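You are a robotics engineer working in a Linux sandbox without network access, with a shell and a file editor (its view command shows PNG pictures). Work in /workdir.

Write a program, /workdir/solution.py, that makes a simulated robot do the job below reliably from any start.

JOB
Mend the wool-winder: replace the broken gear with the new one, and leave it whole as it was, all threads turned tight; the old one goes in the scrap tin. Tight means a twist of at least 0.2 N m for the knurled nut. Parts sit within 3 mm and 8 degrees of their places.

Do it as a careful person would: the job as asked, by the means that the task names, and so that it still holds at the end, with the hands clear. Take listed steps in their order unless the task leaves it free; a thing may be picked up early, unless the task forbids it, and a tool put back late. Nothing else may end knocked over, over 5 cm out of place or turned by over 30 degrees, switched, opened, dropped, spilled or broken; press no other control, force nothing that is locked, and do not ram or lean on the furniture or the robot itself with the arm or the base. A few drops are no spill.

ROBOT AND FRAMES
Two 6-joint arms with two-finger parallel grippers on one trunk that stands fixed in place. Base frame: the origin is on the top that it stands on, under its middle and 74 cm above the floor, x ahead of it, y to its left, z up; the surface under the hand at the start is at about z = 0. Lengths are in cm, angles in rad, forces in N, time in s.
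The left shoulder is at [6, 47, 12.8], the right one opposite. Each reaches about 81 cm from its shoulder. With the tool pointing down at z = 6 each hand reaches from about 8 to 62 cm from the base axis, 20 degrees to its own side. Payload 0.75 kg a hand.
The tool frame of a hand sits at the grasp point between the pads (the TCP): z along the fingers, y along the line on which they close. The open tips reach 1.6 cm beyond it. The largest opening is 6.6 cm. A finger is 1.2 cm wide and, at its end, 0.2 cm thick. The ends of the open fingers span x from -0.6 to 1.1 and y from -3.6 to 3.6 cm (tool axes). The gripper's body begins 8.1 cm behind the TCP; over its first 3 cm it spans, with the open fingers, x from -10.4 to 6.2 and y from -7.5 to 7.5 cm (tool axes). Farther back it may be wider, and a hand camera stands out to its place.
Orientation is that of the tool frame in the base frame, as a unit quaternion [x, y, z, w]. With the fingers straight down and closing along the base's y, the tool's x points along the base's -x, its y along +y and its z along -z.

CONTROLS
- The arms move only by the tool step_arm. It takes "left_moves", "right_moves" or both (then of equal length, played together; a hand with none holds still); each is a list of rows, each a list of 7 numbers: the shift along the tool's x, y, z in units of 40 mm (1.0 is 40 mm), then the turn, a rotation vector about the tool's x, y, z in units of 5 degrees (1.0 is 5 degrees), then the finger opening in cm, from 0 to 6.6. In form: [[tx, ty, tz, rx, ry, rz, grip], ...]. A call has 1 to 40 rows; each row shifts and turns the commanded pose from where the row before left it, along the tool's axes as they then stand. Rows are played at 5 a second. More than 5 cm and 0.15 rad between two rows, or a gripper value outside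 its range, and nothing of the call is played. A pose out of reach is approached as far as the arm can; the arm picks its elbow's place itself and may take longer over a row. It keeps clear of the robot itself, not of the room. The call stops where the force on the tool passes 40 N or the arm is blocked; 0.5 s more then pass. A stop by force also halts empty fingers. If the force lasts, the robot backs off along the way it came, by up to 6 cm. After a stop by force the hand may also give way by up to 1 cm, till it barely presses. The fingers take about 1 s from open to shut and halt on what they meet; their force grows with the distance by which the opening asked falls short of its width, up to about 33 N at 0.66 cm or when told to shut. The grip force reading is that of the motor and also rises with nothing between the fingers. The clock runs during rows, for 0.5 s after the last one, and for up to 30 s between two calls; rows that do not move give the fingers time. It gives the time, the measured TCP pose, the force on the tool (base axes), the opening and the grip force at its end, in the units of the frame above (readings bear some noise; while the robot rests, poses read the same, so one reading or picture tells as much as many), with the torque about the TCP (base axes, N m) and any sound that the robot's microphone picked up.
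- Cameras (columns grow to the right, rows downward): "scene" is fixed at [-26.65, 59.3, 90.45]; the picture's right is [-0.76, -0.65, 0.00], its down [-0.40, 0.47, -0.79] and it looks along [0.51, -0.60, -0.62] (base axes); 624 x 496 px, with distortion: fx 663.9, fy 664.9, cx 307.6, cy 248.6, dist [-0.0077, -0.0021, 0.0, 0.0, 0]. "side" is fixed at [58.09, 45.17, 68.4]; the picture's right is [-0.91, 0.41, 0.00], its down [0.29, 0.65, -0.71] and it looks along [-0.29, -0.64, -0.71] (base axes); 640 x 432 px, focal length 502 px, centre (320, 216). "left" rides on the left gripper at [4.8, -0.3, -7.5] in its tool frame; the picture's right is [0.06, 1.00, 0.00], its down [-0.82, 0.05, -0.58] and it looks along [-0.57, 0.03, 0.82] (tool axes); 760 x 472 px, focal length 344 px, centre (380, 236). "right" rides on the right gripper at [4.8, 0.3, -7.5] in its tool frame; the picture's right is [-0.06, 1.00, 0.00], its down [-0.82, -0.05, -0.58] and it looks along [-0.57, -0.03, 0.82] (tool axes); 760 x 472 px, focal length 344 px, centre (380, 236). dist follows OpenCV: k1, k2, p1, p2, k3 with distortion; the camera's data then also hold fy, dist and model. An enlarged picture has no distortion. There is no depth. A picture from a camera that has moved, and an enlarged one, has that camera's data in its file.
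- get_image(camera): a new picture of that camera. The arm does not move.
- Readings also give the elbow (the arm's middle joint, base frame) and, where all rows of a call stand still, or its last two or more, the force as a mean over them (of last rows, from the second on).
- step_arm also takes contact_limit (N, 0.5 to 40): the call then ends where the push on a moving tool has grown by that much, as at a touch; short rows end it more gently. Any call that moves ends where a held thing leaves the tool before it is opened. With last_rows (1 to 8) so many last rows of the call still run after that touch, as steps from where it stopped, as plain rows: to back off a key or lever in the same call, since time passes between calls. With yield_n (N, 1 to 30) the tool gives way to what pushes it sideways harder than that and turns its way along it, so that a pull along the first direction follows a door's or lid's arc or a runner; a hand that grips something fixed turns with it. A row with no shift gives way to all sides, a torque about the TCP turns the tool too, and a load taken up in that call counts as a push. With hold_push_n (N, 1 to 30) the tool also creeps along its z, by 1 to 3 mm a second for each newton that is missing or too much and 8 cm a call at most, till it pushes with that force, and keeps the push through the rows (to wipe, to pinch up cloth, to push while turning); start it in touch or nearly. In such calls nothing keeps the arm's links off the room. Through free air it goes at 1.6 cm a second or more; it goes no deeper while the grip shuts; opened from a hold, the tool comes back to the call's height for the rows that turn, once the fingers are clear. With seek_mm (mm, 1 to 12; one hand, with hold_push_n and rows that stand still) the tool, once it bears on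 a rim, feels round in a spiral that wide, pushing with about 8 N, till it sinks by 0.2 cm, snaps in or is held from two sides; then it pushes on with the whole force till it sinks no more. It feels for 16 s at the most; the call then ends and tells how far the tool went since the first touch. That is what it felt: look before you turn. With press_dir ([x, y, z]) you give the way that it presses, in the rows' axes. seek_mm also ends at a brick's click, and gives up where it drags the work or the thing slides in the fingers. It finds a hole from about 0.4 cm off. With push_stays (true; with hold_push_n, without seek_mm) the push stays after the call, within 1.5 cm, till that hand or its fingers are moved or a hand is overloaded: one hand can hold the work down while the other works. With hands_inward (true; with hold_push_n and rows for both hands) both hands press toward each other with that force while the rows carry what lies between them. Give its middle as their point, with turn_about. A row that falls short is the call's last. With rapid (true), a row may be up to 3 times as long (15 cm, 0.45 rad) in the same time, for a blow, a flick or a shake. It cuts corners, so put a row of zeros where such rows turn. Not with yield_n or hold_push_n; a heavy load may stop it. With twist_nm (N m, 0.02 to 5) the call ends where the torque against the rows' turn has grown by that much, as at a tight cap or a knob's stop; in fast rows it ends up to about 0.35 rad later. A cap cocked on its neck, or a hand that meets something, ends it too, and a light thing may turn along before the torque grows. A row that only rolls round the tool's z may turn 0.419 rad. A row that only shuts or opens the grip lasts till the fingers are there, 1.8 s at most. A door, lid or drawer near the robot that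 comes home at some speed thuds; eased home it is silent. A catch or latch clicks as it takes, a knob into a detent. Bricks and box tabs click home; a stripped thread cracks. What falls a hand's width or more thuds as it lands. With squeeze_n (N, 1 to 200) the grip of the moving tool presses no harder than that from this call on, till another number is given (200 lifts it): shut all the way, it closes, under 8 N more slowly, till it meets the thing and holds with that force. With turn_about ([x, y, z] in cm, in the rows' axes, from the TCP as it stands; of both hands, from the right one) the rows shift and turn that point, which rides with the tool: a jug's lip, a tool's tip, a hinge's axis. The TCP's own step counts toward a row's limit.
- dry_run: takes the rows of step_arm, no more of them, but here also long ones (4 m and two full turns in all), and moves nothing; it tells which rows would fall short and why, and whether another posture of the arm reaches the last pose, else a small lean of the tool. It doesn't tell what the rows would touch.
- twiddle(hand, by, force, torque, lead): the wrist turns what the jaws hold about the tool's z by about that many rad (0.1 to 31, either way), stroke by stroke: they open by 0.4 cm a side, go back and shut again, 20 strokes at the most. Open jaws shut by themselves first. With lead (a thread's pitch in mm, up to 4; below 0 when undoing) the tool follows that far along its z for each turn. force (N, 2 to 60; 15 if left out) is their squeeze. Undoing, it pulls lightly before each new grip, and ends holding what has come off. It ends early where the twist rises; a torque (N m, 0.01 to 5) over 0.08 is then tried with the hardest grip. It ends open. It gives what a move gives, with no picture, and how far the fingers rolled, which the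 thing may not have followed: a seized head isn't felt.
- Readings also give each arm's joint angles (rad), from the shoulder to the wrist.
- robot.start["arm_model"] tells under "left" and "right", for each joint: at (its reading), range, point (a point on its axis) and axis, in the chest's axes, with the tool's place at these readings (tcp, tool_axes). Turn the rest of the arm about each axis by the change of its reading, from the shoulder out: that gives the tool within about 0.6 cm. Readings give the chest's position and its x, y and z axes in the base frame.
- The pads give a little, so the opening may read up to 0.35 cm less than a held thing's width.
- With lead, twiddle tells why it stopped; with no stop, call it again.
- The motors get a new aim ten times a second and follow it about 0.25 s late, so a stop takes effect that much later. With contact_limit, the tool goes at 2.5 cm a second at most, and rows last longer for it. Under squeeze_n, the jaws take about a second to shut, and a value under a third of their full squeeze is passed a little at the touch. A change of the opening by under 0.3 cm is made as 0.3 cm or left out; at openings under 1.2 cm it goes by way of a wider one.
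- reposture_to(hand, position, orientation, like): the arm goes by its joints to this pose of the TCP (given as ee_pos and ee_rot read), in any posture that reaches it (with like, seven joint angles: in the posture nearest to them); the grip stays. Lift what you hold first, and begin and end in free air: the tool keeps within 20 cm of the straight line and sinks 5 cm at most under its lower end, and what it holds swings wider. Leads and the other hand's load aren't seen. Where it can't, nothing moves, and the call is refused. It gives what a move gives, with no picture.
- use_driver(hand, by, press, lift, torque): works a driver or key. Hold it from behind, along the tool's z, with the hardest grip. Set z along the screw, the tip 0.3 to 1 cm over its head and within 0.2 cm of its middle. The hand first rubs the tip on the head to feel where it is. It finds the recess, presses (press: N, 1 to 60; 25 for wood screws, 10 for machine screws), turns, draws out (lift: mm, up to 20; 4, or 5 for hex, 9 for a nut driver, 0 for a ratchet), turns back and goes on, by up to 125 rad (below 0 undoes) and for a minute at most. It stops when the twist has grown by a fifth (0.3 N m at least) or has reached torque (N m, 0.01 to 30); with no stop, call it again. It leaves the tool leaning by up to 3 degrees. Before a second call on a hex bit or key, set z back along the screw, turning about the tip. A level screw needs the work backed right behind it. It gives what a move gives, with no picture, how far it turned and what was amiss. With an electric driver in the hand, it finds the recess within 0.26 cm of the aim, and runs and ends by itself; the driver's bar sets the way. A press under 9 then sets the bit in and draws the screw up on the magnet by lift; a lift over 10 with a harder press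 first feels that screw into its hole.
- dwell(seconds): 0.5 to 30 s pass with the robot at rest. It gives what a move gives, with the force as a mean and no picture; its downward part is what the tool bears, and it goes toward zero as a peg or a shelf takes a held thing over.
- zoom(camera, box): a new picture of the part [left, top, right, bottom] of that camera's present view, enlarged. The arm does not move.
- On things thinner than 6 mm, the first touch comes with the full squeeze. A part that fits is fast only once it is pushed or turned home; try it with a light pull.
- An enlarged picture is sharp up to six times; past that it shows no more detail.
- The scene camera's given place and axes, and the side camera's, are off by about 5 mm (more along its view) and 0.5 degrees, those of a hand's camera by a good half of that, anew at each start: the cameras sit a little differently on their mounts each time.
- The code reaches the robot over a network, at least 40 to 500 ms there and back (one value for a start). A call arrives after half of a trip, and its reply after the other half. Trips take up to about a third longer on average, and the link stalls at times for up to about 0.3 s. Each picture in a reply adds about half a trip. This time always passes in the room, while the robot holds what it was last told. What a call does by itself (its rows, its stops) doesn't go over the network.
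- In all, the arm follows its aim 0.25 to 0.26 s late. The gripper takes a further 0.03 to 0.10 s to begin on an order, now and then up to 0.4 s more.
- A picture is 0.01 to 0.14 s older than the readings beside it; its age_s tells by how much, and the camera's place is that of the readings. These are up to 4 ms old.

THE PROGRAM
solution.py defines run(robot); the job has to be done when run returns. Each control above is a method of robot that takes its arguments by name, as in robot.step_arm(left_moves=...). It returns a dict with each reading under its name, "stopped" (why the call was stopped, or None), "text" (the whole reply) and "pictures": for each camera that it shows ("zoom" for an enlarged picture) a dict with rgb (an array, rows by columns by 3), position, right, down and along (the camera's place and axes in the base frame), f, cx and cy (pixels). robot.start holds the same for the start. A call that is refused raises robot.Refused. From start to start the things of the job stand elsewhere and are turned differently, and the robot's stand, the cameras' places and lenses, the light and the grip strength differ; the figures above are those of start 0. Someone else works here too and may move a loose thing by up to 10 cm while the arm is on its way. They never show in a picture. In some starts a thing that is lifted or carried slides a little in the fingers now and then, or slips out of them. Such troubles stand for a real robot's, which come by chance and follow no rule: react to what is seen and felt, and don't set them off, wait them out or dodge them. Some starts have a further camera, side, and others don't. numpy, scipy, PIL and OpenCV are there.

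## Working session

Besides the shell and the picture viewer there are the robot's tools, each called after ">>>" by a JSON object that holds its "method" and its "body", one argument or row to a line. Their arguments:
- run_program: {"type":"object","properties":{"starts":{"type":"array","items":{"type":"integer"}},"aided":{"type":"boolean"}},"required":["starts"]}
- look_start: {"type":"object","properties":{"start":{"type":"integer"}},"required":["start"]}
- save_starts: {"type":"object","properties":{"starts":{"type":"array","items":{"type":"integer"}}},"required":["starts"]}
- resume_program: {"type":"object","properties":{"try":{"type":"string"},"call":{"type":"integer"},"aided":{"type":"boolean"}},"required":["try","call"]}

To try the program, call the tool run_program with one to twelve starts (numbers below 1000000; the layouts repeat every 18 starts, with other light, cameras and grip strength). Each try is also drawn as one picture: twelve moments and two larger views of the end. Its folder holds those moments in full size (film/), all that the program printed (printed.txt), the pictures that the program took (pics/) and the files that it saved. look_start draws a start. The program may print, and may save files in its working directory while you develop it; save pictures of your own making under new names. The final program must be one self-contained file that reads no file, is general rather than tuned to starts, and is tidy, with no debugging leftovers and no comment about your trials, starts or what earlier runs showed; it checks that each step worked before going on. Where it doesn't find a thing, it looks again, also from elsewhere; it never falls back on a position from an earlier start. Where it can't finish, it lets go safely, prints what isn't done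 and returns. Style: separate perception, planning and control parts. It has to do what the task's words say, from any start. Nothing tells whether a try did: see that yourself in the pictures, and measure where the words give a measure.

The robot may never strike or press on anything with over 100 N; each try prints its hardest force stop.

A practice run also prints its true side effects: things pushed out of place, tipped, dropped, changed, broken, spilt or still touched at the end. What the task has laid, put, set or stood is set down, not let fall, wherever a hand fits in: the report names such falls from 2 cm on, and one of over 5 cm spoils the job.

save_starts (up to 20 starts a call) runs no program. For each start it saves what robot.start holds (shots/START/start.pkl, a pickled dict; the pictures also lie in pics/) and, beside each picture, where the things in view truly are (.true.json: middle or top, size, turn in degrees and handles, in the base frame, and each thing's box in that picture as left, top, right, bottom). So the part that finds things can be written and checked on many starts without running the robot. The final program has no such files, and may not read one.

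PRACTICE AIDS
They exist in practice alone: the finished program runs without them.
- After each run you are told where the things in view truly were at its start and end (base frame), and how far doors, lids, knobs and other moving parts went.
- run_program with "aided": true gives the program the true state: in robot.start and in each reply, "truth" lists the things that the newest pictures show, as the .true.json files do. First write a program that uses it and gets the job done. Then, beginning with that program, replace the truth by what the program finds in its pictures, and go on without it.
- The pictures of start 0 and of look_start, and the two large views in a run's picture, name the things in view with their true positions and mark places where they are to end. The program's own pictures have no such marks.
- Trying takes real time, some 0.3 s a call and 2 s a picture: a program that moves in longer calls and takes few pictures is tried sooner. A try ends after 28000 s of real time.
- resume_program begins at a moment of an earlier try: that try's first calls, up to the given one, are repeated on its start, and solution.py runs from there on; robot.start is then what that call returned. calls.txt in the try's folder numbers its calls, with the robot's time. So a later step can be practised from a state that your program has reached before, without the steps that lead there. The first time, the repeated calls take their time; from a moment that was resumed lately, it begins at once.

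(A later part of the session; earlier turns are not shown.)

```bash
cd /workdir && cat src/a_geom.py src/b_model.py
```

```text
import contextlib
import copy
import functools
import itertools

import cv2
import numpy as np
from scipy.spatial import cKDTree
from scipy.spatial.transform import Rotation

# ======================================================================================
# Geometry: rigid frames and simple convex solids (lengths in cm, angles in rad)
# ======================================================================================

UP = np.array([0.0, 0.0, 1.0])


def unit(v):
    v = np.asarray(v, float)
    return v / np.maximum(np.linalg.norm(v, axis=-1, keepdims=True), 1e-12)


def rot(vector):
    return cv2.Rodrigues(np.array(vector, float))[0]


def rot_z(angle):
    return rot([0.0, 0.0, angle])


def rotvec(matrix):
    return Rotation.from_matrix(matrix).as_rotvec()


def wrap(angle, period=2 * np.pi):
    return (angle + period / 2) % period - period / 2


def circle(count):
    return np.arange(count) * 2 * np.pi / count


def angle_between(a, b):
    return np.arccos(np.clip((np.sum(a * b) - 1) / 2, -1, 1))


class Pose:
    """A rigid frame: x_outer = R @ x_inner + p."""

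    def __init__(self, p=(0.0, 0.0, 0.0), R=None):
        self.p = np.array(p, float)
        self.R = np.eye(3) if R is None else np.array(R, float)

    def __matmul__(self, other):
        return Pose(self.R @ other.p + self.p, self.R @ other.R)

    def __call__(self, points):
        return np.asarray(points, float) @ self.R.T + self.p

    def inv(self):
        return Pose(-self.R.T @ self.p, self.R.T)

    def shifted(self, shift):
        return Pose(self.p + shift, self.R)

    def turned(self, vector, pivot):
        turn = rot(vector)
        return Pose(pivot + turn @ (self.p - pivot), turn @ self.R)

    @property
    def yaw(self):
        return np.arctan2(self.R[1, 0] - self.R[0, 1], self.R[0, 0] + self.R[1, 1])

    @property
    def lean(self):
        return np.arccos(np.clip(self.R[2, 2], -1, 1))


def flat(x, y, z, yaw=0.0):
    return Pose([x, y, z], rot_z(yaw))


def rim_outline(eye, core, tangent, face_a, face_b, radius):
    """Where an edge between two faces, rounded by radius, forms the outline seen from eye."""
    sight = core - eye
    keep = np.sum(face_a * sight, 1) * np.sum(face_b * sight, 1) < 0
    out = unit(np.cross(tangent, sight))
    out *= np.sign(np.sum(out * (face_a + face_b), 1))[:, None]
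    return (core + radius * out)[keep], out[keep]


class Round:
    """An upright cylinder or cone. Solids without colour or edges hide things, but their outline is not used."""

    def __init__(self, colour, z0, z1, r0, r1=None, at=(0.0, 0.0), bevel=0.0, edges=True):
        self.colour, self.z0, self.z1, self.bevel, self.edges = colour, z0, z1, bevel, edges
        self.r0, self.r1 = r0, r0 if r1 is None else r1
        self.at = np.array([at[0], at[1], 0.0])
        self.slope = (self.r1 - self.r0) / (z1 - z0)

    def outline(self, eye, spacing):
        count = int(np.clip(2 * np.pi * max(self.r0, self.r1) / spacing, 24, 120))
        angle = circle(count)
        radial = np.c_[np.cos(angle), np.sin(angle), 0 * angle]
        tangent, side = np.cross(UP, radial), unit(radial - self.slope * UP)
        found = []
        for z, r, way in ((self.z0, self.r0, -1), (self.z1, self.r1, 1)):
            core = self.at + (r - self.bevel) * radial + (z - way * self.bevel) * UP
            found.append(rim_outline(eye, core, tangent, side, 0 * side + way * UP, self.bevel))
        offset = eye - self.at
        ratio = (self.r0 + self.slope * (eye[2] - self.z0)) / max(np.hypot(*offset[:2]), 1e-6)
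        heights = np.arange(self.z0 + spacing / 2 + self.bevel, self.z1 - self.bevel, spacing)
        if abs(ratio) < 1 and len(heights):
            for way in (-1, 1):
                a = np.arctan2(offset[1], offset[0]) + way * np.arccos(ratio)
                radial = np.array([np.cos(a), np.sin(a), 0.0])
                radii = self.r0 + self.slope * (heights - self.z0)
                points = self.at + np.outer(radii, radial) + np.outer(heights, UP)
                found.append((points, 0 * points + unit(radial - self.slope * UP)))
        return [np.vstack(part) for part in zip(*found)]

    def hit(self, eye, rays):
        """Distance along each ray to this solid, or infinity."""
        o = eye - self.at
        r_eye, r_ray = self.r0 + self.slope * (o[2] - self.z0), self.slope * rays[:, 2]
        a = rays[:, 0] ** 2 + rays[:, 1] ** 2 - r_ray ** 2
        b = rays[:, :2] @ o[:2] - r_eye * r_ray
        root = b * b - a * (o[:2] @ o[:2] - r_eye ** 2)
        with np.errstate(all="ignore"):
            t = (-b - np.sqrt(root)) / a
            z = o[2] + t * rays[:, 2]
            best = np.where((z >= self.z0) & (z <= self.z1) & (t > 0), t, np.inf)
            for z, r in ((self.z0, self.r0), (self.z1, self.r1)):
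                t = (z - o[2]) / rays[:, 2]
                inside = np.hypot(o[0] + t * rays[:, 0], o[1] + t * rays[:, 1]) <= r
                best = np.where(inside & (t > 0), np.minimum(best, t), best)
        return best

    def distance(self, points):
        x, y, z = (points - self.at).T
        out = np.hypot(x, y) - self.r0 - self.slope * (np.clip(z, self.z0, self.z1) - self.z0)
        beyond = np.maximum(self.z0 - z, z - self.z1)
        return np.hypot(np.maximum(out, 0), np.maximum(beyond, 0)) + np.minimum(np.maximum(out, beyond), 0)

    def skin(self):
        angle, z = np.meshgrid(circle(12), np.linspace(self.z0, self.z1, int(self.z1 - self.z0) + 2))
        r = self.r0 + self.slope * (z - self.z0)
        return self.at + np.stack([r * np.cos(angle), r * np.sin(angle), z], -1).reshape(-1, 3)


class Spot(Round):
    """A level disc on top of another solid, such as the mouth of a hole."""

    def __init__(self, colour, z, r, at=(0.0, 0.0), edges=True):
        super().__init__(colour, z, z + 0.004, r, at=at, edges=edges)


class Block:
    """A box along the axes of its body."""

    def __init__(self, colour, low, high, bevel=0.0, edges=True):
        self.colour, self.bevel, self.edges = colour, bevel, edges
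        self.low, self.high = np.array(low, float), np.array(high, float)

    def outline(self, eye, spacing):
        axes, ends = np.eye(3), (self.low + self.bevel, self.high - self.bevel)
        found = []
        for along in range(3):
            i, j = (along + 1) % 3, (along + 2) % 3
            steps = np.arange(ends[0][along] + spacing / 2, ends[1][along], spacing)
            for end_i in (0, 1):
                for end_j in (0, 1):
                    core = np.outer(steps, axes[along]) + ends[end_i][i] * axes[i] + ends[end_j][j] * axes[j]
                    found.append(rim_outline(eye, core, 0 * core + axes[along], 0 * core + (2 * end_i - 1) * axes[i],
                                             0 * core + (2 * end_j - 1) * axes[j], self.bevel))
        return [np.vstack(part) for part in zip(*found)]

    def hit(self, eye, rays):
        with np.errstate(all="ignore"):
            a, b = (self.low - eye) / rays, (self.high - eye) / rays
        enter, leave = np.minimum(a, b).max(1), np.maximum(a, b).min(1)
        return np.where((enter <= leave) & (enter > 0), enter, np.inf)

    def distance(self, points):
        out = np.maximum(self.low - points, points - self.high)
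        return np.linalg.norm(np.maximum(out, 0), axis=1) + np.minimum(out.max(1), 0)

    def skin(self):
        steps = [np.linspace(a, b, int((b - a) / 1.5) + 2) for a, b in zip(self.low, self.high)]
        points = np.stack(np.meshgrid(*steps), -1).reshape(-1, 3)
        return points[self.distance(points) > -1e-6]


class Body:
    """Solids that move together."""

    def __init__(self, solids, pose=None):
        self.solids, self.pose = list(solids), pose or Pose()
        self.bulk = [solid for solid in self.solids if not isinstance(solid, Spot)]
        self.points = np.vstack([solid.skin() for solid in self.bulk])
        self.middle = (self.points.min(0) + self.points.max(0)) / 2
        self.radius = np.linalg.norm(self.points - self.middle, axis=1).max()

    def at(self, pose):
        twin = copy.copy(self)
        twin.pose = pose
        return twin

    def skin(self):
        return self.pose(self.points)

    def distance(self, points):
        local = self.pose.inv()(points)
        return np.min([solid.distance(local) for solid in self.bulk], 0)

    def nearest(self, points, limit):
        """The least distance of any of the points, or limit if that is less."""
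        points = points[np.linalg.norm(points - self.pose(self.middle), axis=1) < self.radius + limit]
        return min(limit, self.distance(points).min()) if len(points) else limit


class Ground(Body):
    """A body so broad that it is enough to test the points of other bodies against it."""

    def skin(self):
        return np.zeros((0, 3))


def moved(bodies, motion):
    return [body.at(motion @ body.pose) for body in bodies]


def apart(movers, things, limit):
    """The least distance from the movers to the things, or limit if that is less."""
    for mover in movers:
        skin = mover.skin()
        for thing in things:
            if np.linalg.norm(mover.pose(mover.middle) - thing.pose(thing.middle)) < mover.radius + thing.radius + limit:
                limit = min(thing.nearest(skin, limit), mover.nearest(thing.skin(), limit))
    return limit


def room(movers, things, limit):
    """As apart, with the table among the things."""
    return apart(movers, things, min([limit] + [mover.skin()[:, 2].min() for mover in movers]))


def lying(body, R):
    """The pose of a body that is turned by R and rests on level ground, with its middle over the origin."""
    return Pose([*(-R @ body.middle)[:2], -np.min(body.points @ R[2])], R)


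# ======================================================================================
# The things on the bench. The winder's frame has x along its base towards the yarn
# guide and z up from the table; each part's frame is at the foot of its own axis.
# ======================================================================================

BOARD_Z, BASE_TOP, GEAR_Z, GEAR_TOP, BRIDGE_TOP, HUB_TOP = 0.9, 2.5, 2.7, 3.9, 5.0, 6.7
NUT_X, LARGE_X, IDLER_X, SMALL_X, GUIDE_X, BRIDGE_X = (-12.0, 8.11), -7.11, -1.06, 3.19, 12.31, 0.1
NUT_FREE = 0.57          # how far above its seat a nut rests when it is off the thread
TIN_AT, TIN_FLOOR, HOLDER_AT = (-22.5, 0.5), 0.4, (19.5, 1.0)


class Teeth:
    """The ring of teeth round a gear's top face."""

    def __init__(self, count, x, z):
        self.count, self.centre = count, np.array([x, 0.0, z])
        self.root, self.tip = 0.15 * count - 0.37, 0.15 * count + 0.25
        self.pitch = 2 * np.pi / count

    def solids(self, colour):
        x, _, z = self.centre
        return [Round("any", z - 1.2, z - 0.01, self.tip, at=(x, 0), edges=False), Spot(colour, z, self.root, (x, 0))]


IDLER_TEETH, LARGE_TEETH, SMALL_TEETH = Teeth(16, 0, 1.2), Teeth(24, LARGE_X, GEAR_TOP), Teeth(12, SMALL_X, GEAR_TOP)


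def hub_solids(teeth):
    at = teeth.centre[:2]
    return [Round("slate", GEAR_TOP, HUB_TOP, 0.89, at=at, bevel=0.25), Round("steel", HUB_TOP, 7.5, 0.5, at=at),
            Round("steel", 7.5, 7.8, 0.5, 0.38, at=at)]


def base_solids():
    solids = [Block("green", (-14.5, -5.2, 1.5), (14.5, 5.2, BASE_TOP), bevel=0.45),
              Round("post", BASE_TOP, 4.2, 0.89, at=(GUIDE_X, 0)), Spot("hole", 4.2, 0.43, (GUIDE_X, 0)),
              Round("any", BASE_TOP, 4.9, 0.38, at=(IDLER_X, 0), edges=False)]
    for x in NUT_X:
        solids += [Round("post", BASE_TOP, 4.2, 0.79, at=(x, 0)), Round("steel", 4.2, 6.06, 0.3, at=(x, 0), bevel=0.1)]
    for teeth in (LARGE_TEETH, SMALL_TEETH):
        solids += teeth.solids("slate") + hub_solids(teeth)
    return solids


def tin_solids():
    solids = [Block("steel", (-5, -5, 0), (5, 5, TIN_FLOOR), edges=False)]
    for way in (-1, 1):
        for order in (1, -1):
            for colour, half, z0, z1 in ((None, 5.0, 0.0, 2.7), ("steel", 3.9, 2.7, 2.8)):
                corners = np.sort([(way * 4.7, -half)[::order], (way * 5.0, half)[::order]], 0)
                solids.append(Block(colour, (*corners[0], z0), (*corners[1], z1)))
    return solids


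BOARD = [Block("board", (-35.2, -25.2, BOARD_Z - 0.01), (35.2, 25.2, BOARD_Z)),
         Block("wood", (-36.0, -26.0, -2.0), (36.0, 26.0, BOARD_Z - 0.01), edges=False)]
RAILS = [Block("wood", (at - 0.5, -3.4, BOARD_Z), (at + 0.5, 2.6, BOARD_Z + 1)) for at in (-5, 7)]
LEAFLET = [Block("white", (-21.0, 0.0, -0.2), (21.0, 30.0, 0.0))]
LEAFLET_AT = Pose([0.0, 6.3, BOARD_Z], rot([1.08, 0.0, 0.0]))
HOLDER = [Round("wood", 0.0, 2.4, 1.3), Spot("hole", 2.4, 0.43)]
HOLDER_SEAT = 0.4


class Part(Body):
    """A part of the winder, with the measures for taking it and for putting it on its seat."""

    def __init__(self, name, solids, seat, entry, width, tips, handles, rights, tumbles, clear=None, sides=24, pad=0.3,
                 squeeze=200, fit="loose", teeth=None, grips=None, most_pitch=0.6):
        super().__init__(solids)
        self.name, self.fit, self.teeth = name, fit, teeth
        self.seat = Pose([seat[0], 0.0, seat[1]])
        self.entry = entry                # height above the seat at which it meets what it slides onto
        self.clear = clear or entry       # height above the seat at which it may move sideways
        self.rest = NUT_FREE if fit == "thread" else 0.0
        self.sides = sides                # the number of equal turns about its axis that leave it the same

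        self.width, self.squeeze = width, squeeze
        self.tips, self.pad = tips, pad   # in its regular grasp: the finger tips' height, its axis along the tool's x
        self.grips = circle(sides) if grips is None else grips    # the turns at which the fingers can take it so
        self.most_pitch = most_pitch      # how far the tool may then lean

        self.tumbles = tumbles            # the turns from upright in which it may come to lie after a fall
        self.handles = handles            # x, z, width and number of sides of the places by which it can then be taken
        self.rights = rights              # the tilt from which it is sure to settle upright; None if it cannot stand

        self.fast = fit == "push"         # whether it has snapped onto its shaft
        self.place = "seat"               # or "board", "hand", "holder", "tin", "astray", or None while it is lost
        self.tried = []                   # the tool's orientations in which it has not been got hold of


def tilts(axis, degrees):
    return [np.radians(angle) * np.eye(3)[axis] for angle in degrees]


def make_parts():
    over, half_over = tilts(1, range(30, 181, 30)), tilts(1, (25, 55, 90))

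    def gear(name, colour):
        return Part(name, IDLER_TEETH.solids(colour) + [Spot("hole", 1.205, 0.43)], (IDLER_X, GEAR_Z), entry=2.2,
                    clear=5.2, width=5.25, tips=0.2, sides=16, squeeze=20, teeth=IDLER_TEETH, most_pitch=0.4,
                    handles=[(0, 0.7, 5.25, 16)], rights=0.8, tumbles=half_over)

    def nut(name, x):
        return Part(name, [Round("brass", 0, 1.29, 1.3), Spot("hole", 1.29, 0.32)], (x, BRIDGE_TOP), entry=1.06,
                    width=2.5, tips=0.25, pad=0.08, fit="thread", most_pitch=0.0,
                    handles=[(0, 0.7, 2.5, 24)], rights=0.8, tumbles=half_over)

    holes = [(IDLER_X, 0.47), (GUIDE_X, 0.45), (LARGE_X, 0.97), (SMALL_X, 0.97)] + [(x, 0.38) for x in NUT_X]
    bridge = [Block("cream", (-13.6, -1.6, 0), (13.6, 1.6, 0.8))]
    bridge += [Spot("hole", 0.8, r, (x - BRIDGE_X, 0)) for x, r in holes]
    guide = [Round("steel", 0, 2.0, 0.39), Round("steel", 2.0, 2.32, 0.78), Round("steel", 2.32, 5.97, 0.39),
             Round("blue", 5.97, 6.25, 0.9), Round("blue", 6.25, 7.0, 0.5, edges=False),
             Round("blue", 7.0, 8.6, 0.87, bevel=0.28)]
    crank = [Round("red", 0, 2.0, 1.28, bevel=0.28), Block("red", (-5.2, -0.78, 0), (0, 0.78, 0.8), bevel=0.16),
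             Round("knob", 0.8, 2.15, 0.54, 0.89, at=(-4.4, 0)), Round("knob", 1.72, 3.6, 0.88, at=(-4.4, 0), bevel=0.43)]
    parts = [
        Part("cone", [Round("orange", 0, 6.97, 2.105, 1.56), Spot("hole", 6.97, 1.16)], (SMALL_X, 7.7), entry=3.0,
             width=3.55, tips=3.7, squeeze=15,
             handles=[(0, 4.7, 3.5, 24), (0, 5.8, 3.3, 24), (0, 3.2, 3.7, 24)], rights=0.3, tumbles=over),
        Part("guide", guide, (GUIDE_X, 3.0), entry=2.0, width=1.65, tips=7.1,
             handles=[(0, 7.8, 1.65, 24), (0, 4.15, 0.75, 24), (0, 0.5, 0.75, 24)], rights=None, tumbles=over[:4]),
        Part("turntable", [Round("cream", 0, 1.0, 2.9), Round("cream", 1.0, 4.0, 1.05, bevel=0.3)], (SMALL_X, HUB_TOP),
             entry=1.15, width=2.05, tips=1.6, grips=circle(12), fit="push",
             handles=[(0, 3.0, 2.05, 24), (0, 0.5, 5.75, 24)], rights=0.9, tumbles=over),
        Part("crank", crank, (LARGE_X, HUB_TOP), entry=1.15, width=2.5, tips=0.25, sides=1, fit="push",
             grips=np.add.outer(circle(2), [-0.3, 0.0, 0.3]).ravel(),
             handles=[(-4.4, 2.7, 1.72, 24), (0, 1.2, 2.5, 24), (-2.5, 0.4, 1.55, 2)], rights=0.45,
             tumbles=tilts(0, range(30, 331, 30)) + tilts(1, (-30, 30, 60, 160))),
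        nut("crank's nut", NUT_X[0]), nut("guide's nut", NUT_X[1]),
        Part("bridge", bridge, (BRIDGE_X, 4.2), entry=2.5, clear=3.7, width=3.15, tips=0.1, sides=1, grips=circle(2),
             most_pitch=0.4, handles=[(x, 0.4, 3.15, 2) for x in (0, -2.5, 2.5, -5, 5, -9, 9)], rights=0.0,
             tumbles=tilts(1, (-22, -11, 11, 22)) + tilts(0, (-35, 35))),
        gear("broken gear", "yellow"), gear("new gear", "white")]
    return {part.name: part for part in parts}
```

```bash
cd /workdir && cat src/c_view.py src/d_fingers.py
```

```text
# ======================================================================================
# Perception: pictures, and fitting solids to their outlines
# ======================================================================================

# Colours as (log brightness, log red/green, log blue/green) against the grey board,
# each with its spread.
COLOURS = {
    "board": ((0.0, 0.0, 0.0), (0.5, 0.10, 0.12)),
    "green": ((-0.25, -0.40, -0.17), (0.55, 0.16, 0.14)),
    "post": ((-0.55, -0.50, -0.20), (0.60, 0.25, 0.18)),
    "cream": ((0.40, 0.0, -0.03), (0.35, 0.08, 0.13)),
    "white": ((0.55, -0.02, 0.08), (0.32, 0.08, 0.10)),
    "orange": ((-0.15, 0.62, -0.80), (0.50, 0.20, 0.35)),
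    "red": ((-0.25, 1.15, 0.10), (0.50, 0.35, 0.25)),
    "blue": ((0.0, -0.52, 0.33), (0.50, 0.22, 0.16)),
    "brass": ((-0.10, 0.20, -0.85), (0.55, 0.14, 0.32)),
    "yellow": ((0.05, 0.12, -1.00), (0.45, 0.13, 0.35)),
    "wood": ((0.25, 0.16, -0.28), (0.45, 0.10, 0.20)),
    "knob": ((-0.45, 0.30, -0.34), (0.60, 0.18, 0.20)),
    "steel": ((0.35, 0.0, 0.03), (0.45, 0.13, 0.18)),
    "slate": ((-0.35, -0.03, 0.12), (0.55, 0.10, 0.14)),
    "hole": ((-0.9, 0.0, 0.0), (0.70, 0.50, 0.60)),
    "black": ((-1.3, 0.0, 0.03), (0.60, 0.20, 0.20)),
    "any": ((0.0, 0.0, 0.0), (0.90, 3.00, 3.00)),
}
COLOUR_INDEX = {name: i for i, name in enumerate(COLOURS)}
COLOUR_MEAN = np.array([c[0] for c in COLOURS.values()])
COLOUR_SPREAD = np.array([c[1] for c in COLOURS.values()])
BRIGHT_GREYS = [COLOUR_INDEX[name] for name in ("cream", "white", "steel")]
UNKNOWN = -1
NARROW, WIDE, WIDEST = (10, 6, 4, 2.7), (22, 14, 8, 5, 3.5, 2.7), (36, 26, 18, 12, 8, 5, 3.5, 2.7)


def tone(rgb):
    rgb = rgb + 4.0
    return np.log(np.stack([rgb.mean(-1), rgb[..., 0] / rgb[..., 1], rgb[..., 2] / rgb[..., 1]], -1))


def board_tone(rgb):
    """The tone of the commonest dull grey in a picture."""
    tones = tone(cv2.resize(rgb, None, fx=0.2, fy=0.2, interpolation=cv2.INTER_AREA)).reshape(-1, 3)
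    tones = tones[(tones[:, 0] > 4.1) & (np.abs(tones[:, 1] - 0.04) < 0.14) & (np.abs(tones[:, 2] + 0.13) < 0.2)]
    if len(tones) < 50:
        return np.array([4.8, 0.04, -0.13])
    centre = np.array([np.percentile(tones[:, 0], 35), *np.median(tones[:, 1:], 0)])
    for _ in range(4):
        weight = np.exp(-0.5 * np.sum(((tones - centre) / (0.15, 0.04, 0.05)) ** 2, 1)) + 1e-9
        centre = weight @ tones / weight.sum()
    return centre


class View:
    """One picture with its pinhole camera. The camera's axes are right, down and along."""

    def __init__(self, picture):
        self.rgb = np.asarray(picture["rgb"], np.float32)
        self.height, self.width = self.rgb.shape[:2]
        self.f = np.array([picture["f"], picture.get("fy", picture["f"])])
        self.centre = np.array([picture["cx"], picture["cy"]]) - 0.5
        u, _, vt = np.linalg.svd(np.c_[picture["right"], picture["down"], picture["along"]])
        self.camera = Pose(picture["position"], u @ vt)
        self.grey = board_tone(self.rgb)
        self.hidden = np.zeros((self.height, self.width), bool)

    def local(self, points):
        return (points - self.camera.p) @ self.camera.R

    def pixels(self, points):
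        seen = self.local(points)
        return seen[..., :2] / np.maximum(seen[..., 2:], 1e-3) * self.f + self.centre

    def rays(self, pixels):
        return unit(np.c_[(pixels - self.centre) / self.f, np.ones(len(pixels))]) @ self.camera.R.T

    def sample(self, pixels):
        pixels = np.asarray(pixels, np.float32)
        return cv2.remap(self.rgb, pixels[..., 0], pixels[..., 1], cv2.INTER_LINEAR, borderMode=cv2.BORDER_REPLICATE)

    def cells(self, pixels):
        """The rows and columns of pixels, held within the picture."""
        return (np.clip(pixels[..., 1] + 0.5, 0, self.height - 1).astype(int),
                np.clip(pixels[..., 0] + 0.5, 0, self.width - 1).astype(int))

    def sees(self, pixels, margin=3):
        inside = np.all((pixels >= margin) & (pixels < (self.width - margin, self.height - margin)), -1)
        return inside & ~self.hidden[self.cells(pixels)]

    def misfit(self, rgb, colour):
        """Squared distance, in spreads, between pixel values and colours of the table above."""
        return np.sum(((tone(rgb) - self.grey - COLOUR_MEAN[colour]) / COLOUR_SPREAD[colour]) ** 2, -1)

    def likeness(self, colour):
        """For each pixel, how much it looks like a colour, from 0 to 1."""
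        if colour not in BRIGHT_GREYS:
            return np.exp(-self.misfit(self.rgb, colour) / 6)
        tones = tone(self.rgb) - self.grey
        hue = np.sum(((tones - COLOUR_MEAN[colour]) / COLOUR_SPREAD[colour])[..., 1:] ** 2, -1)
        return np.clip(0.3 + 1.4 * tones[..., 0], 0, 1) * np.exp(-hue / 8)


def cast(bodies, eye, rays, skip=None):
    """Distance and colour of the first solid along each ray."""
    depth, colour = np.full(len(rays), np.inf), np.full(len(rays), COLOUR_INDEX["board"])
    for body in bodies:
        near = np.flatnonzero(np.linalg.norm(np.cross(rays, body.pose(body.middle) - eye), axis=1) < body.radius + 0.3)
        origin, local = body.pose.inv()(eye), rays[near] @ body.pose.R
        for solid in body.solids if len(near) else ():
            t = solid.hit(origin, local)
            if skip is not None:
                t[skip[near] == id(solid)] = np.inf
            first = t < depth[near]
            depth[near[first]], colour[near[first]] = t[first], COLOUR_INDEX.get(solid.colour, UNKNOWN)
    return depth, colour


def outline(eye, bodies, others, spacing):
    """Points of the bodies' outlines that can be seen from eye, the way out there, and the colours on both sides."""
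    found = []
    for body in bodies:
        for solid in body.solids:
            if solid.edges and solid.colour:
                points, out = solid.outline(body.pose.inv()(eye), spacing)
                found.append((body.pose(points), out @ body.pose.R.T, np.full(len(out), id(solid)),
                              np.full(len(out), COLOUR_INDEX[solid.colour])))
    points, out, owner, inner = (np.concatenate(column) for column in zip(*found))
    reach = np.linalg.norm(points - eye, axis=1)
    aside = out * np.minimum(reach, 40)[:, None]
    rays = unit(np.vstack([points - 0.002 * aside, points + 0.005 * aside]) - eye)
    depth, colour = (a.reshape(2, -1) for a in cast(bodies + others, eye, rays, np.tile(owner, 2)))
    keep = (depth[0] > reach - 0.15) & (depth[1] > reach - 0.4) & (colour[1] != inner) & (colour[1] != UNKNOWN)
    return points[keep], out[keep], inner[keep], colour[1][keep]


def find_edges(view, pixels, normal, inner, outer, reach):
    """For each outline point, the offset along its normal of the likeliest edge, and a weight."""
    step = 0.5 if reach <= 8 else 1.0
    side, span = int(2.5 / step), int(1 / step)
    offsets = np.arange(-int(reach / step) - side - 1, int(reach / step) + side + 2) * step
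    line = pixels[:, None] + offsets[None, :, None] * normal[:, None]
    across = normal[:, None, ::-1] * (1, -1)
    profile = sum(view.sample(line + k * across) for k in (-1.2, 0, 1.2)) / 3
    index = np.arange(side, len(offsets) - side)
    change = (profile[:, index + span] - profile[:, index - span]) / np.exp(view.grey[0])
    shade = change.mean(-1, keepdims=True)
    strength = np.sqrt(shade[..., 0] ** 2 + 3 * np.sum((change - shade) ** 2, -1))
    misfit = view.misfit(profile[:, index - side], inner[:, None])
    misfit = misfit + 0.5 * np.minimum(view.misfit(profile[:, index + side], outer[:, None]), 9)
    score = strength / (strength + 0.25) * np.exp(-misfit / 6 - 0.5 * (offsets[index] / reach) ** 2)
    score = (score * view.sees(line[:, index], 2))[:, 1:-1]
    middle = strength[:, 1:-1]
    score *= (middle >= strength[:, :-2]) & (middle > strength[:, 2:]) & (middle > 0.06)
    best, rows = score.argmax(1), np.arange(len(pixels))
    a, b, c = (strength[rows, best + k] for k in range(3))
    offset = offsets[index[best + 1]] + step * np.clip(0.5 * (a - c) / np.minimum(a - 2 * b + c, -1e-9), -1, 1)
    return offset, np.clip(score[rows, best] / 0.3, 0, 1) * (score[rows, best] > 0.05)


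class Fit:
    """A motion of some bodies, with the share and the number of their outline points that then lie on edges."""

    def __init__(self, motion=None, share=0.0, count=0):
        self.motion, self.share, self.count = motion or Pose(), share, count

    @property
    def quality(self):
        return self.share * self.count / (self.count + 8)


def fit_outline(view, bodies, others, slack, pivot, reaches=NARROW, spacing=0.2, behind=None):
    """Move bodies from their expected poses until their outlines lie on the picture's edges.

    slack gives how far they are likely to be shifted along x, y, z and turned about these axes through pivot.
    """
    state, prior = np.zeros(6), np.diag(1 / np.square(slack))
    motion, result = Pose(), Fit()
    for reach in reaches:
        points, out, inner, outer = outline(view.camera.p, moved(bodies, motion), others, spacing)
        keep = view.sees(view.pixels(points))
        if keep.sum() < 8:
            return Fit()
        points, out, inner = points[keep], out[keep], inner[keep]
        outer = np.full(len(inner), COLOUR_INDEX[behind]) if behind else outer[keep]
        sight, pixels = points - view.camera.p, view.pixels(points)
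        normal = unit((np.cross(np.cross(sight, out), sight) @ view.camera.R)[:, :2] / view.f)
        offset, weight = find_edges(view, pixels, normal, inner, outer, reach)
        target, points = np.sum(pixels * normal, 1) + offset, motion.inv()(points)
        for scale in (reach, reach / 2, reach / 3, max(reach / 5, 0.7)):
            seen = view.local(motion(points))
            error = target - np.sum(view.pixels(motion(points)) * normal, 1)
            pull = normal * view.f / seen[:, 2:]
            pull = np.c_[pull, -np.sum(pull * seen[:, :2], 1) / seen[:, 2]] @ view.camera.R.T
            jacobian = np.c_[pull, np.cross((points - pivot) @ motion.R.T, pull)]
            w = 0.25 * weight / (1 + (error / scale) ** 2) ** 2 / max(scale, 1.0) ** 2
            state += np.linalg.solve(jacobian.T @ (jacobian * w[:, None]) + prior,
                                     jacobian.T @ (w * error) - prior @ state)
            motion = Pose().turned(state[3:], pivot).shifted(state[:3])
        agree = (weight > 0) & (np.abs(error) < 1.2 + 8 / np.maximum(seen[:, 2], 8))
        result = Fit(motion, agree.mean(), int(agree.sum()))
    return result


def mistakable(colour):
    """For each colour of the table, and last for an unknown one, whether it might be taken for this colour."""
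    near = np.sum(((COLOUR_MEAN - COLOUR_MEAN[colour]) / COLOUR_SPREAD[colour]) ** 2, 1) < 6
    near[[COLOUR_INDEX["white"], COLOUR_INDEX["any"]]] = True
    return np.r_[near, True]


def sweep(view, bodies, others, radius, groups, step):
    """For each group of motions: those motions, shifted within radius, that lay the bodies on patches of their own
    colours, the best first."""
    eye, line = view.camera.p, np.arange(-int(radius / step), int(radius / step) + 1) * step
    shifts = np.stack(np.meshgrid(line, line, [0.0]), -1).reshape(-1, 3)
    shifts = shifts[np.linalg.norm(shifts, axis=1) <= radius]
    coarse = np.stack(np.meshgrid(np.arange(2, view.width, 4), np.arange(2, view.height, 4)), -1)
    depth, known = (a.reshape(coarse.shape[:2]) for a in cast(others, eye, view.rays(coarse.reshape(-1, 2))))
    blur = 0.4 * step * view.f[0] / np.linalg.norm(groups[0][0](bodies[0].pose.p) - eye)

    @functools.lru_cache(maxsize=None)
    def patches(colour):
        explained = (np.isfinite(depth) & mistakable(colour)[known]).astype(np.float32)
        free = ~view.hidden & (cv2.resize(explained, (view.width, view.height)) == 0)
        free[[0, -1]] = free[:, [0, -1]] = False
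        return np.where(free, cv2.GaussianBlur(view.likeness(colour), (0, 0), blur), np.nan)

    def best_shifts(motion):
        points, out, inner, _ = outline(eye, moved(bodies, motion), [], 0.25)
        score, chosen = np.zeros(len(shifts)), np.linspace(0, len(points) - 1, min(len(points), 100)).astype(int)
        for colour in set(inner[chosen]):
            k = chosen[inner[chosen] == colour]
            inside, outside = (view.cells(view.pixels((points[k] + way * step * out[k])[:, None] + shifts))
                               for way in (-0.45, 1.0))
            score += np.nansum(patches(colour)[inside] - patches(colour)[outside], 0)
        for _ in range(4):
            best = score.argmax()
            yield score[best] / max(len(chosen), 20), motion.shifted(shifts[best])
            score[np.linalg.norm(shifts - shifts[best], axis=1) < 3 * step] = -1

    found = [[pair for motion in group for pair in best_shifts(motion)] for group in groups]
    return [[motion for _, motion in sorted(pairs, key=lambda pair: -pair[0])] for pairs in found]


def fit_after(view, bodies, others, motion, slack, step):
    """The fit of bodies that are first given a motion which is right to within about step."""
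    pivot = motion(bodies[0].pose(bodies[0].middle))
    size = view.f[0] / np.linalg.norm(pivot - view.camera.p)
    reaches = [reach for reach in WIDE if reach < max(2.2 * step * size, 6)]
    fit = fit_outline(view, moved(bodies, motion), others, slack, pivot, reaches, min(step / 3, 0.5))
    return Fit(fit.motion @ motion, fit.share, fit.count)


def best_of(fits):
    return max(fits, key=lambda fit: fit.quality, default=Fit())


def search(view, bodies, others, radius, turns, step, slack):
    """The best fit of bodies anywhere within radius of their poses, turned by one of turns."""
    spins = [Pose().turned(turn * UP, bodies[0].pose.p) for turn in turns]
    motions = sweep(view, bodies, others, radius, [spins], step)[0][:5]
    best = best_of(fit_after(view, bodies, others, motion, slack, step) for motion in motions)
    around = [best.motion.shifted(2 * step * rot_z(angle)[:, 0]) for angle in circle(6)] * int(0.2 < best.quality < 0.85)
    return best_of([best] + [fit_after(view, bodies, others, motion, slack, step) for motion in around])


def tooth_phase(view, pose, teeth, others):
    """How far a gear's teeth are turned from the x axis of pose, and how clearly their bright ridges stand out."""
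    steps = 16
    angle, radius = np.meshgrid(np.arange(teeth.count * steps) * teeth.pitch / steps,
                                teeth.root + np.array([0.12, 0.22, 0.32]))
    points = pose(teeth.centre + np.stack([radius * np.cos(angle), radius * np.sin(angle), 0 * angle], -1))
    pixels, sight = view.pixels(points), points[1] - view.camera.p
    seen = view.sees(pixels).all(0) & (cast(others, view.camera.p, unit(sight))[0] > np.linalg.norm(sight, axis=1) - 0.3)
    whole = seen.reshape(teeth.count, steps).all(1)
    if whole.sum() < 4:
        return 0.0, 0.0
    red = np.log(view.sample(pixels)[..., 0] + 20).mean(0).reshape(teeth.count, steps)[whole]
    comb = sum(np.roll(red.mean(0), k) for k in (-1, 0, 0, 1)) / 4
    peak = comb.argmax()
    a, b, c = comb[np.arange(peak - 1, peak + 2) % steps]
    phase = (peak + 0.5 * (a - c) / min(a - 2 * b + c, -1e-9)) * teeth.pitch / steps
    return wrap(phase, teeth.pitch), b - comb.mean()


class Finger:
    """The outline of one finger in the tool's frame; way is the side of the tool's y that it is on."""

    colour, edges = "black", True

    def __init__(self, gap, way):
        def point(x, y, z):
            return np.array([x, way * (gap / 2 + y), z])

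        self.way = way
        self.ridge = point(0.874, 0.242, 1.6), point(1.804, 2.216, -3.0)
        self.end = point(0.874, 0.0, 1.6), point(-0.094, 0.0, 1.6)
        self.heel = point(-0.094, 0.0, 1.6), point(-2.136, 0.567, -4.0)
        self.rest = [point(-3.2, 0.86, -7.0), point(0.0, 9.0, -7.0), point(3.07, 9.0, -5.0), point(3.07, 1.6, -5.0),
                     point(1.804, 2.216, -3.0)]

    def skin(self):
        """The corners of the patch that the finger hides from the hand's camera."""
        return np.array([self.ridge[0], self.end[0], self.heel[0], *self.rest])

    def outline(self, eye, spacing):
        points, out = [], []
        for (a, b), first, last, count, way in ((self.ridge, 0.05, 0.6, 30, (1, self.way, 0)),
                                                (self.end, 0.2, 0.85, 10, (0, -self.way, 0)),
                                                (self.heel, 0.04, 0.85, 36, (0, -self.way, 0))):
            line = a + np.outer(np.linspace(first, last, count), b - a)
            normal = unit(np.cross(b - a, line - eye))
            points.append(line)
            out.append(normal * np.sign(normal @ way)[:, None])
        return np.vstack(points), np.vstack(out)

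    def hit(self, eye, rays):
        return np.full(len(rays), np.inf)


def find_mount(view, nominal, gap):
    """Where the camera truly sits in the tool's frame, from the outline of the open fingers."""
    view.camera = nominal
    fingers, slack = [Body([Finger(gap, -1), Finger(gap, 1)])], (0.3, 0.2, 0.45, 0.004, 0.004, 0.004)
    fits = [fit_outline(view, fingers, [], slack, nominal.p, (reach, 16, 10, 6, 3, 2), behind="any")
            for reach in (30, 18, 45)]
    best = max(fits, key=lambda fit: fit.share)
    return best.motion.inv() @ nominal, best.share


def hide_fingers(view, tool, gap):
    mask = np.zeros(view.hidden.shape, np.uint8)
    for way in (-1, 1):
        cv2.fillPoly(mask, [np.round(view.pixels(tool(Finger(gap, way).skin()))).astype(np.int32)], 1)
    view.hidden = cv2.dilate(mask, np.ones((9, 9), np.uint8)) > 0
```

```bash
cd /workdir && cat src/e_bench.py
```

```text
# ======================================================================================
# Perception: keeping track of the things on the bench
# ======================================================================================

class Trouble(Exception):
    """A step went wrong in a way that another attempt may put right."""


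class Lost(Trouble):
    """A thing has to be looked for."""

    def __init__(self, thing):
        super().__init__("a thing is not where it was")
        self.thing = thing


def level(motion, about):
    """The part of a motion that shifts a point sideways and turns about the vertical."""
    return Pose().turned(motion.yaw * UP, about).shifted((motion(about) - about) * (1, 1, 0))


class Bench:
    """Where everything is believed to be."""

    def __init__(self):
        self.base = Body(base_solids(), flat(35, 0, 0))
        self.board = Ground(BOARD, flat(45, 0, 0, -np.pi / 2))
        self.rails = Body(RAILS, self.board.pose)
        self.leaflet = Body(LEAFLET, self.board.pose @ LEAFLET_AT)
        self.holder = Body(HOLDER, self.board.pose @ flat(*HOLDER_AT, BOARD_Z))
        self.tin = Body(tin_solids(), self.board.pose @ flat(*TIN_AT, BOARD_Z))
        self.parts = make_parts()
        for part in self.parts.values():
            part.pose = self.base.pose @ part.seat
        self.parts["new gear"].place = None
        self.mesh_votes = 0j
        self.reserved = {}                # for some parts, the room on the board that is kept for them

    def winder(self):
        return [self.base] + [part for part in self.parts.values() if part.place == "seat"]

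    def things(self, *but):
        parts = [part for part in self.parts.values() if part.place not in (None, "hand")]
        return [t for t in [self.base, self.rails, self.leaflet, self.holder, self.tin] + parts if t not in but]

    def obstacles(self, *but):
        return self.things(*but) + [self.board]

    def move(self, bodies, motion):
        for body in bodies:
            body.pose = motion @ body.pose

    def height(self, part):
        """How far a part is above its seat."""
        return part.pose.p[2] - part.seat.p[2]

    def is_home(self, part):
        return part.fast if part.fit == "push" else self.height(part) < part.rest + 0.3

    def sockets(self, part):
        """The places that a part fits into, each with its foot, its radius and its depth."""
        sockets = [("seat", self.base.pose @ part.seat, 0.8, part.entry)]
        sockets += [("holder", self.holder.pose.shifted(HOLDER_SEAT * UP), 0.8, 2.0)] * (part.name == "guide")
        return sockets + [("tin", self.tin.pose.shifted(TIN_FLOOR * UP), 3.2, 1.0)] * (part.name == "broken gear")

    def socket(self, part, rise):
        """The seat, holder or tin that a part is in, or at most rise above; otherwise None."""
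        for place, foot, radius, depth in self.sockets(part):
            offset = part.pose.p - foot.p
            askew = part.pose.lean > 0.25 or part.sides == 1 and abs(wrap(part.pose.yaw - foot.yaw)) > 0.1 * np.pi
            if np.hypot(*offset[:2]) < radius and -1.0 < offset[2] < depth + rise and (place == "tin" or not askew):
                return place
        return None

    def whereabouts(self, part):
        """The place of a part that has been found."""
        on_board = np.all(np.abs(self.board.pose.inv()(part.pose.p) - BOARD_Z * UP) < (36, 26, 0.55))
        stands = on_board and part.pose.lean < 0.15 and part.rights is not None and room([part], self.things(part), 1) > 0.3
        return self.socket(part, 0.3) or ("board" if stands else "astray")

    def let_rest(self, part):
        """Take the error out of a loose part's height, by letting it rest on what is under it."""
        if part.place == "board":
            part.pose = flat(*part.pose.p[:2], BOARD_Z, part.pose.yaw)
        elif part.place == "astray":
            poses = (part.pose.shifted(rise * UP) for rise in np.arange(-0.6, 0.61, 0.05))
            part.pose = next((pose for pose in poses if room([part.at(pose)], self.obstacles(part), 1) > -0.05), part.pose)

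    def mesh(self):
        """The turn, in the winder's frame, at which the idler's teeth fit between those of its neighbours."""
        return np.angle(self.mesh_votes) / IDLER_TEETH.count


class Eyes:
    """Updates the bench, and each arm's idea of where it is, from pictures."""

    def __init__(self, link, arms, bench):
        self.link, self.arms, self.bench = link, arms, bench

    def fixed_views(self):
        for camera in ("scene", "side"):
            if camera in self.link.robot.start["pictures"]:
                yield View(self.link.call("get_image", camera=camera)["pictures"][camera])

    def survey(self):
        """Find the winder and the board with a fixed camera, and get a first idea of where the new gear lies."""
        bench, gear, slack = self.bench, self.bench.parts["new gear"], (1.5, 1.5, 0.01, 0.002, 0.002, 0.1)
        board = [bench.board, bench.rails, bench.leaflet, bench.holder]
        for view in self.fixed_views():
            fit = search(view, bench.winder(), [], 35, circle(36), 1.0, slack)
            if fit.quality < 0.45:
                continue
            bench.move(bench.winder(), fit.motion)
            fit = search(view, board, bench.winder(), 30, np.radians(np.arange(-45, 46, 3)), 1.5, slack)
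            if fit.quality < 0.3:
                continue
            bench.move(board + [bench.tin], fit.motion)
            gear.pose = bench.board.pose @ flat(0, -12, BOARD_Z)
            bench.move([gear], search(view, [gear], bench.things(), 40, [0.0], 0.6, slack).motion)
            return
        raise Trouble("no fixed camera shows the winder on its board")

    def look(self, arm):
        """A picture from a hand's camera. What the hand holds is measured in it."""
        view = arm.look()
        view.screens = [hand_at(other.pose, other.gap) for other in self.arms if other is not arm]
        if arm.load:
            self.measure_load(arm, view)
            view.screens.append(arm.load.at(view.tool @ arm.hold))
        return view

    def measure_load(self, arm, view):
        """See how a part lies in the fingers. It may have slid in them, or have pivoted between their tips."""
        part, in_tool = arm.load, copy.copy(view)
        in_tool.camera = arm.mount

        def fit_from(hold, slack, reaches):
            fit = fit_outline(in_tool, [part.at(hold)], [], slack, PINCH, reaches, behind="any")
            return fit.quality, fit.motion @ hold

        quality, hold = fit_from(arm.first_hold, (0.25, 0.25, 0.25, 0.015, 0.03, 0.04), NARROW)
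        for tilt, drop in ((0, 0), (0.1, 0), (-0.1, 0), (0, 0.7), (0.25, 0), (-0.25, 0), (0.45, 0), (-0.45, 0)):
            if quality > 0.75:
                break
            guess = arm.first_hold.turned([0, tilt, 0], PINCH).shifted([0, 0, drop])
            again = fit_from(guess, (0.5, 0.3, 0.6, 0.03, 0.08, 0.1), WIDE)
            if again[0] > quality + 0.08:
                quality, hold = again
        if quality < 0.3:
            raise Trouble(f"the {part.name} does not lie in the hand as it should")
        if np.linalg.norm(hold.p - arm.first_hold.p) > 0.4:
            arm.first_hold = hold
        part.pose = view.tool @ hold
        self.find_teeth(view, part, [])
        arm.hold = view.tool.inv() @ part.pose

    def find_teeth(self, view, part, others):
        if part.teeth:
            phase, clarity = tooth_phase(view, part.pose, part.teeth, others)
            if clarity > 0.03:
                part.pose = part.pose @ flat(0, 0, 0, phase)

    def fix(self, arm, view):
        """Correct the arm's idea of its pose by where the picture shows the winder, unless that has slid."""
        bench, winder = self.bench, self.bench.winder()
        others, pivot, doubt = bench.things(*winder) + view.screens, view.tool(PINCH), arm.doubt()
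        slack = np.repeat([doubt, doubt / 30], 3)
        fit = fit_outline(view, winder, others, slack, pivot, NARROW if doubt < 0.3 else WIDE)
        for rock in (0.03, -0.03) if fit.count < 200 and fit.share < 0.9 else ():
            start = fit.motion @ Pose().turned(rock * bench.base.pose.R[:, 0], bench.base.pose(BASE_TOP * UP))
            again = fit_outline(view, moved(winder, start), others, slack, pivot, NARROW)
            again.motion = again.motion @ start
            fit = again if again.quality > fit.quality + 0.1 else fit
        if fit.share < 0.85:
            again = fit_outline(view, winder, others, np.maximum(slack, (1, 1, 0.4, 0.015, 0.015, 0.06)), pivot, WIDEST)
            fit = again if again.quality > fit.quality + 0.03 else fit
        if fit.share < 0.7:
            again = search(view, winder, others, 12, np.radians(np.arange(-24, 25, 6)), 0.6, (1, 1, 1, 0.06, 0.06, 0.1))
            fit = again if again.quality > fit.quality + 0.05 else fit
        if fit.quality < 0.4 or fit.count < 40:
            raise Trouble("the winder is not to be seen")
        if arm.fixed_at and (fit.motion.lean > 0.07 or abs(fit.motion(pivot)[2] - pivot[2]) > 1.2):
            raise Trouble("the winder does not stand as it should")
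        shift = level(fit.motion, pivot)
        slid = max(np.linalg.norm(shift(pivot) - pivot), 20 * abs(shift.yaw))
        if slid < 0.2 + 1.5 * doubt:
            shift, slid = Pose(), 0.0
        bench.move(winder, shift)
        arm.correct(view, shift @ fit.motion.inv(), sure=fit.share > 0.82 and fit.count > 200)
        if slid > 3:
            raise Trouble("the winder has moved")
        if bench.parts["bridge"].place == "seat":
            self.allow_for_play(arm, view)

    def allow_for_play(self, arm, view):
        """The bridge may sit a little off its middle, so the rest of the winder and the bridge are fitted apart."""
        bench, bridge, pivot = self.bench, self.bench.parts["bridge"], view.tool(PINCH)
        rest = [body for body in bench.winder() if body is not bridge]
        fit = fit_outline(view, rest, bench.things(*rest) + view.screens, (0.08, 0.08, 0.04, 0.002, 0.002, 0.005), pivot,
                          NARROW[1:])
        if fit.quality > 0.5:
            arm.correct(view, fit.motion.inv(), sure=False)
        centred = bridge.at(bench.base.pose @ bridge.seat.shifted(bench.height(bridge) * UP))
        fit = fit_outline(view, [centred], bench.things(bridge) + view.screens, (0.08, 0.08, 0.01, 0.001, 0.001, 0.005),
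                          centred.pose.p, NARROW[1:])
        if fit.quality > 0.7:
            bridge.pose = level(fit.motion, centred.pose.p) @ centred.pose

    def locate(self, view, thing, radius=11):
        """Fit a thing that lies as expected, at its pose or within radius of it. Gives the pose and the fit's quality."""
        astray, middle = getattr(thing, "place", None) == "astray", thing.pose(thing.middle)
        others = self.bench.things(thing) + view.screens
        slack = (0.5, 0.5, 0.3, 0.05, 0.05, 0.08) if astray else (0.6, 0.6, 0.3, 0.01, 0.01, 0.05)
        fit = fit_outline(view, [thing], others, slack, middle, NARROW)
        if fit.quality < 0.7:
            is_round = getattr(thing, "sides", 1) > 1 or thing is self.bench.holder
            turns = [0.0] if is_round or astray else circle(36)
            again = search(view, [thing], others, 1.5 if astray else radius, turns, 0.5, slack)
            fit = again if again.quality > fit.quality + 0.05 else fit
        if fit.quality < 0.8 and getattr(thing, "teeth", None):
            again = fit_after(view, [thing], others, fit.motion, (0.4, 0.4, 0.4, 0.15, 0.15, 0.01), 0.2)
            fit = again if again.quality > fit.quality + 0.1 else fit
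        return fit.motion @ thing.pose, fit.quality

    def locate_tumbled(self, view, part, spot, radius):
        """Fit a part within radius of a spot, however it lies and whatever it lies on."""
        bench, eye, slack = self.bench, view.camera.p, (1.0, 1.0, 1.0, 0.25, 0.25, 0.15)
        loose, obstacles, others = part.at(Pose()), bench.obstacles(part), bench.things(part) + view.screens

        def lifted(pose):
            """The pose, brought towards the camera until it is clear of what it would be stuck in."""
            for _ in range(25):
                if room([part.at(pose)], obstacles, 0.0) > -0.25:
                    break
                pose = pose.shifted(0.4 * unit(eye - pose(part.middle)))
            return pose

        def is_possible(fit):
            found = part.at(fit.motion)
            cores = found.pose([solid.skin().mean(0) for solid in part.bulk])
            return bench.socket(found, 0.3) or (-0.7 < room([found], obstacles, 1.0) < 0.8
                                                and all(thing.nearest(cores, 0) > -0.15 for thing in others))

        under = eye + (spot - eye) * (BOARD_Z + 1 - eye[2]) / (spot[2] - eye[2])
        headings = [flat(*under[:2], BOARD_Z, turn) for turn in circle(max(16, int(6 * part.radius)))]
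        groups = [[heading @ lying(part, rot(tumble)) for heading in headings] for tumble in part.tumbles]
        groups.append([heading @ lying(part, np.eye(3)) for heading in headings[:1 if part.sides > 1 else None]])
        guesses = [pose for poses in sweep(view, [loose], others, radius, groups, 0.5) for pose in poses[:3]]
        guesses += [raised for raised in map(lifted, guesses) if raised not in guesses] + [part.pose]
        guesses += [foot for _, foot, _, _ in bench.sockets(part)]
        best = best_of(filter(is_possible, (fit_after(view, [loose], others, pose, slack, 0.5) for pose in guesses)))
        best = best_of([best] + list(filter(is_possible, [fit_after(view, [loose], others, best.motion, slack, 0.3)])))
        return best.motion, best.quality

    def find(self, view, thing, spot, radius):
        """Look for a thing within radius of a spot. Tells whether it is there."""
        standing = thing.at(flat(*spot[:2], BOARD_Z, thing.pose.yaw))
        known, thing.pose = thing.pose, standing.pose
        pose, quality = self.locate(view, thing, radius)
        thing.pose = known
        if isinstance(thing, Part) and (quality < 0.88 or thing.rights is None):
            tumbled = self.locate_tumbled(view, thing, spot, radius)
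            if tumbled[1] > quality + 0.08 or thing.rights is None:
                pose, quality = tumbled
        if quality > 0.55:
            thing.pose = pose
        return quality > 0.55

    def shows(self, view, points, but):
        """Which of the points are in plain view."""
        sight = points - view.camera.p
        depth = cast(self.bench.things(but) + view.screens, view.camera.p, unit(sight))[0]
        return view.sees(view.pixels(points), 15) & (depth > np.linalg.norm(sight, axis=1) - 3.5)

    def review_around(self, arm, view, spot, but):
        """Measure anew the things near a spot."""
        bench = self.bench
        if bench.base.nearest(spot[None], 6) < 6:
            with contextlib.suppress(Trouble):
                self.fix(arm, view)
        for thing in bench.things(but, bench.leaflet, *bench.winder()):
            if thing.nearest(spot[None], 8) < 8:
                fit = fit_after(view, [thing], bench.things(thing) + view.screens, Pose(),
                                (0.6, 0.6, 0.05, 0.003, 0.003, 0.02), 0.3)
                if fit.quality > 0.55:
                    bench.move([thing], level(fit.motion, thing.pose.p))

    def locate_on_seat(self, view, part):
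        """Measure how high a part is on its seat, and how it is turned."""
        bench, others, best = self.bench, self.bench.things(part) + view.screens, Fit()
        for height in (bench.height(part), 0.0, 0.6, 1.2, 2.0):
            guess = part.at(flat(*bench.base.pose(part.seat.p + height * UP), part.pose.yaw))
            fit = fit_outline(view, [guess], others, (0.07, 0.07, 0.3, 0.005, 0.005, 0.1), guess.pose.p, NARROW)
            if fit.quality > best.quality + 0.05:
                best, pose = fit, fit.motion @ guess.pose
            if best.quality > 0.7:
                break
        if best.quality < 0.4:
            return False
        part.pose = pose
        self.find_teeth(view, part, others)
        return True

    def read_mesh(self, view):
        bench = self.bench
        bench.mesh_votes /= 2
        for teeth in (LARGE_TEETH, SMALL_TEETH):
            others = bench.things(bench.base) + view.screens + [Body(hub_solids(teeth), bench.base.pose)]
            phase, clarity = tooth_phase(view, bench.base.pose, teeth, others)
            bench.mesh_votes -= clarity * np.exp(-1j * teeth.count * phase)

    def watch(self, arm, thing):
        """Look at a thing that the hand is close to. It is trouble if it is far from where it was expected."""
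        view, before = self.look(arm), thing.pose
        if thing in self.bench.winder():
            self.fix(arm, view)
            if arm.load and arm.load.teeth:
                self.read_mesh(view)
            if thing is not self.bench.base and not self.locate_on_seat(view, thing):
                raise Trouble(f"the {thing.name} is not to be seen on its seat")
            return
        pose, quality = self.locate(view, thing)
        if quality < 0.45:
            raise Lost(thing)
        thing.pose = pose
        if isinstance(thing, Part):
            self.find_teeth(view, thing, self.bench.things(thing) + view.screens)
        if np.linalg.norm(pose.p - before.p) > 3 or angle_between(pose.R, before.R) > 0.2:
            raise Trouble("a thing has been moved")
```

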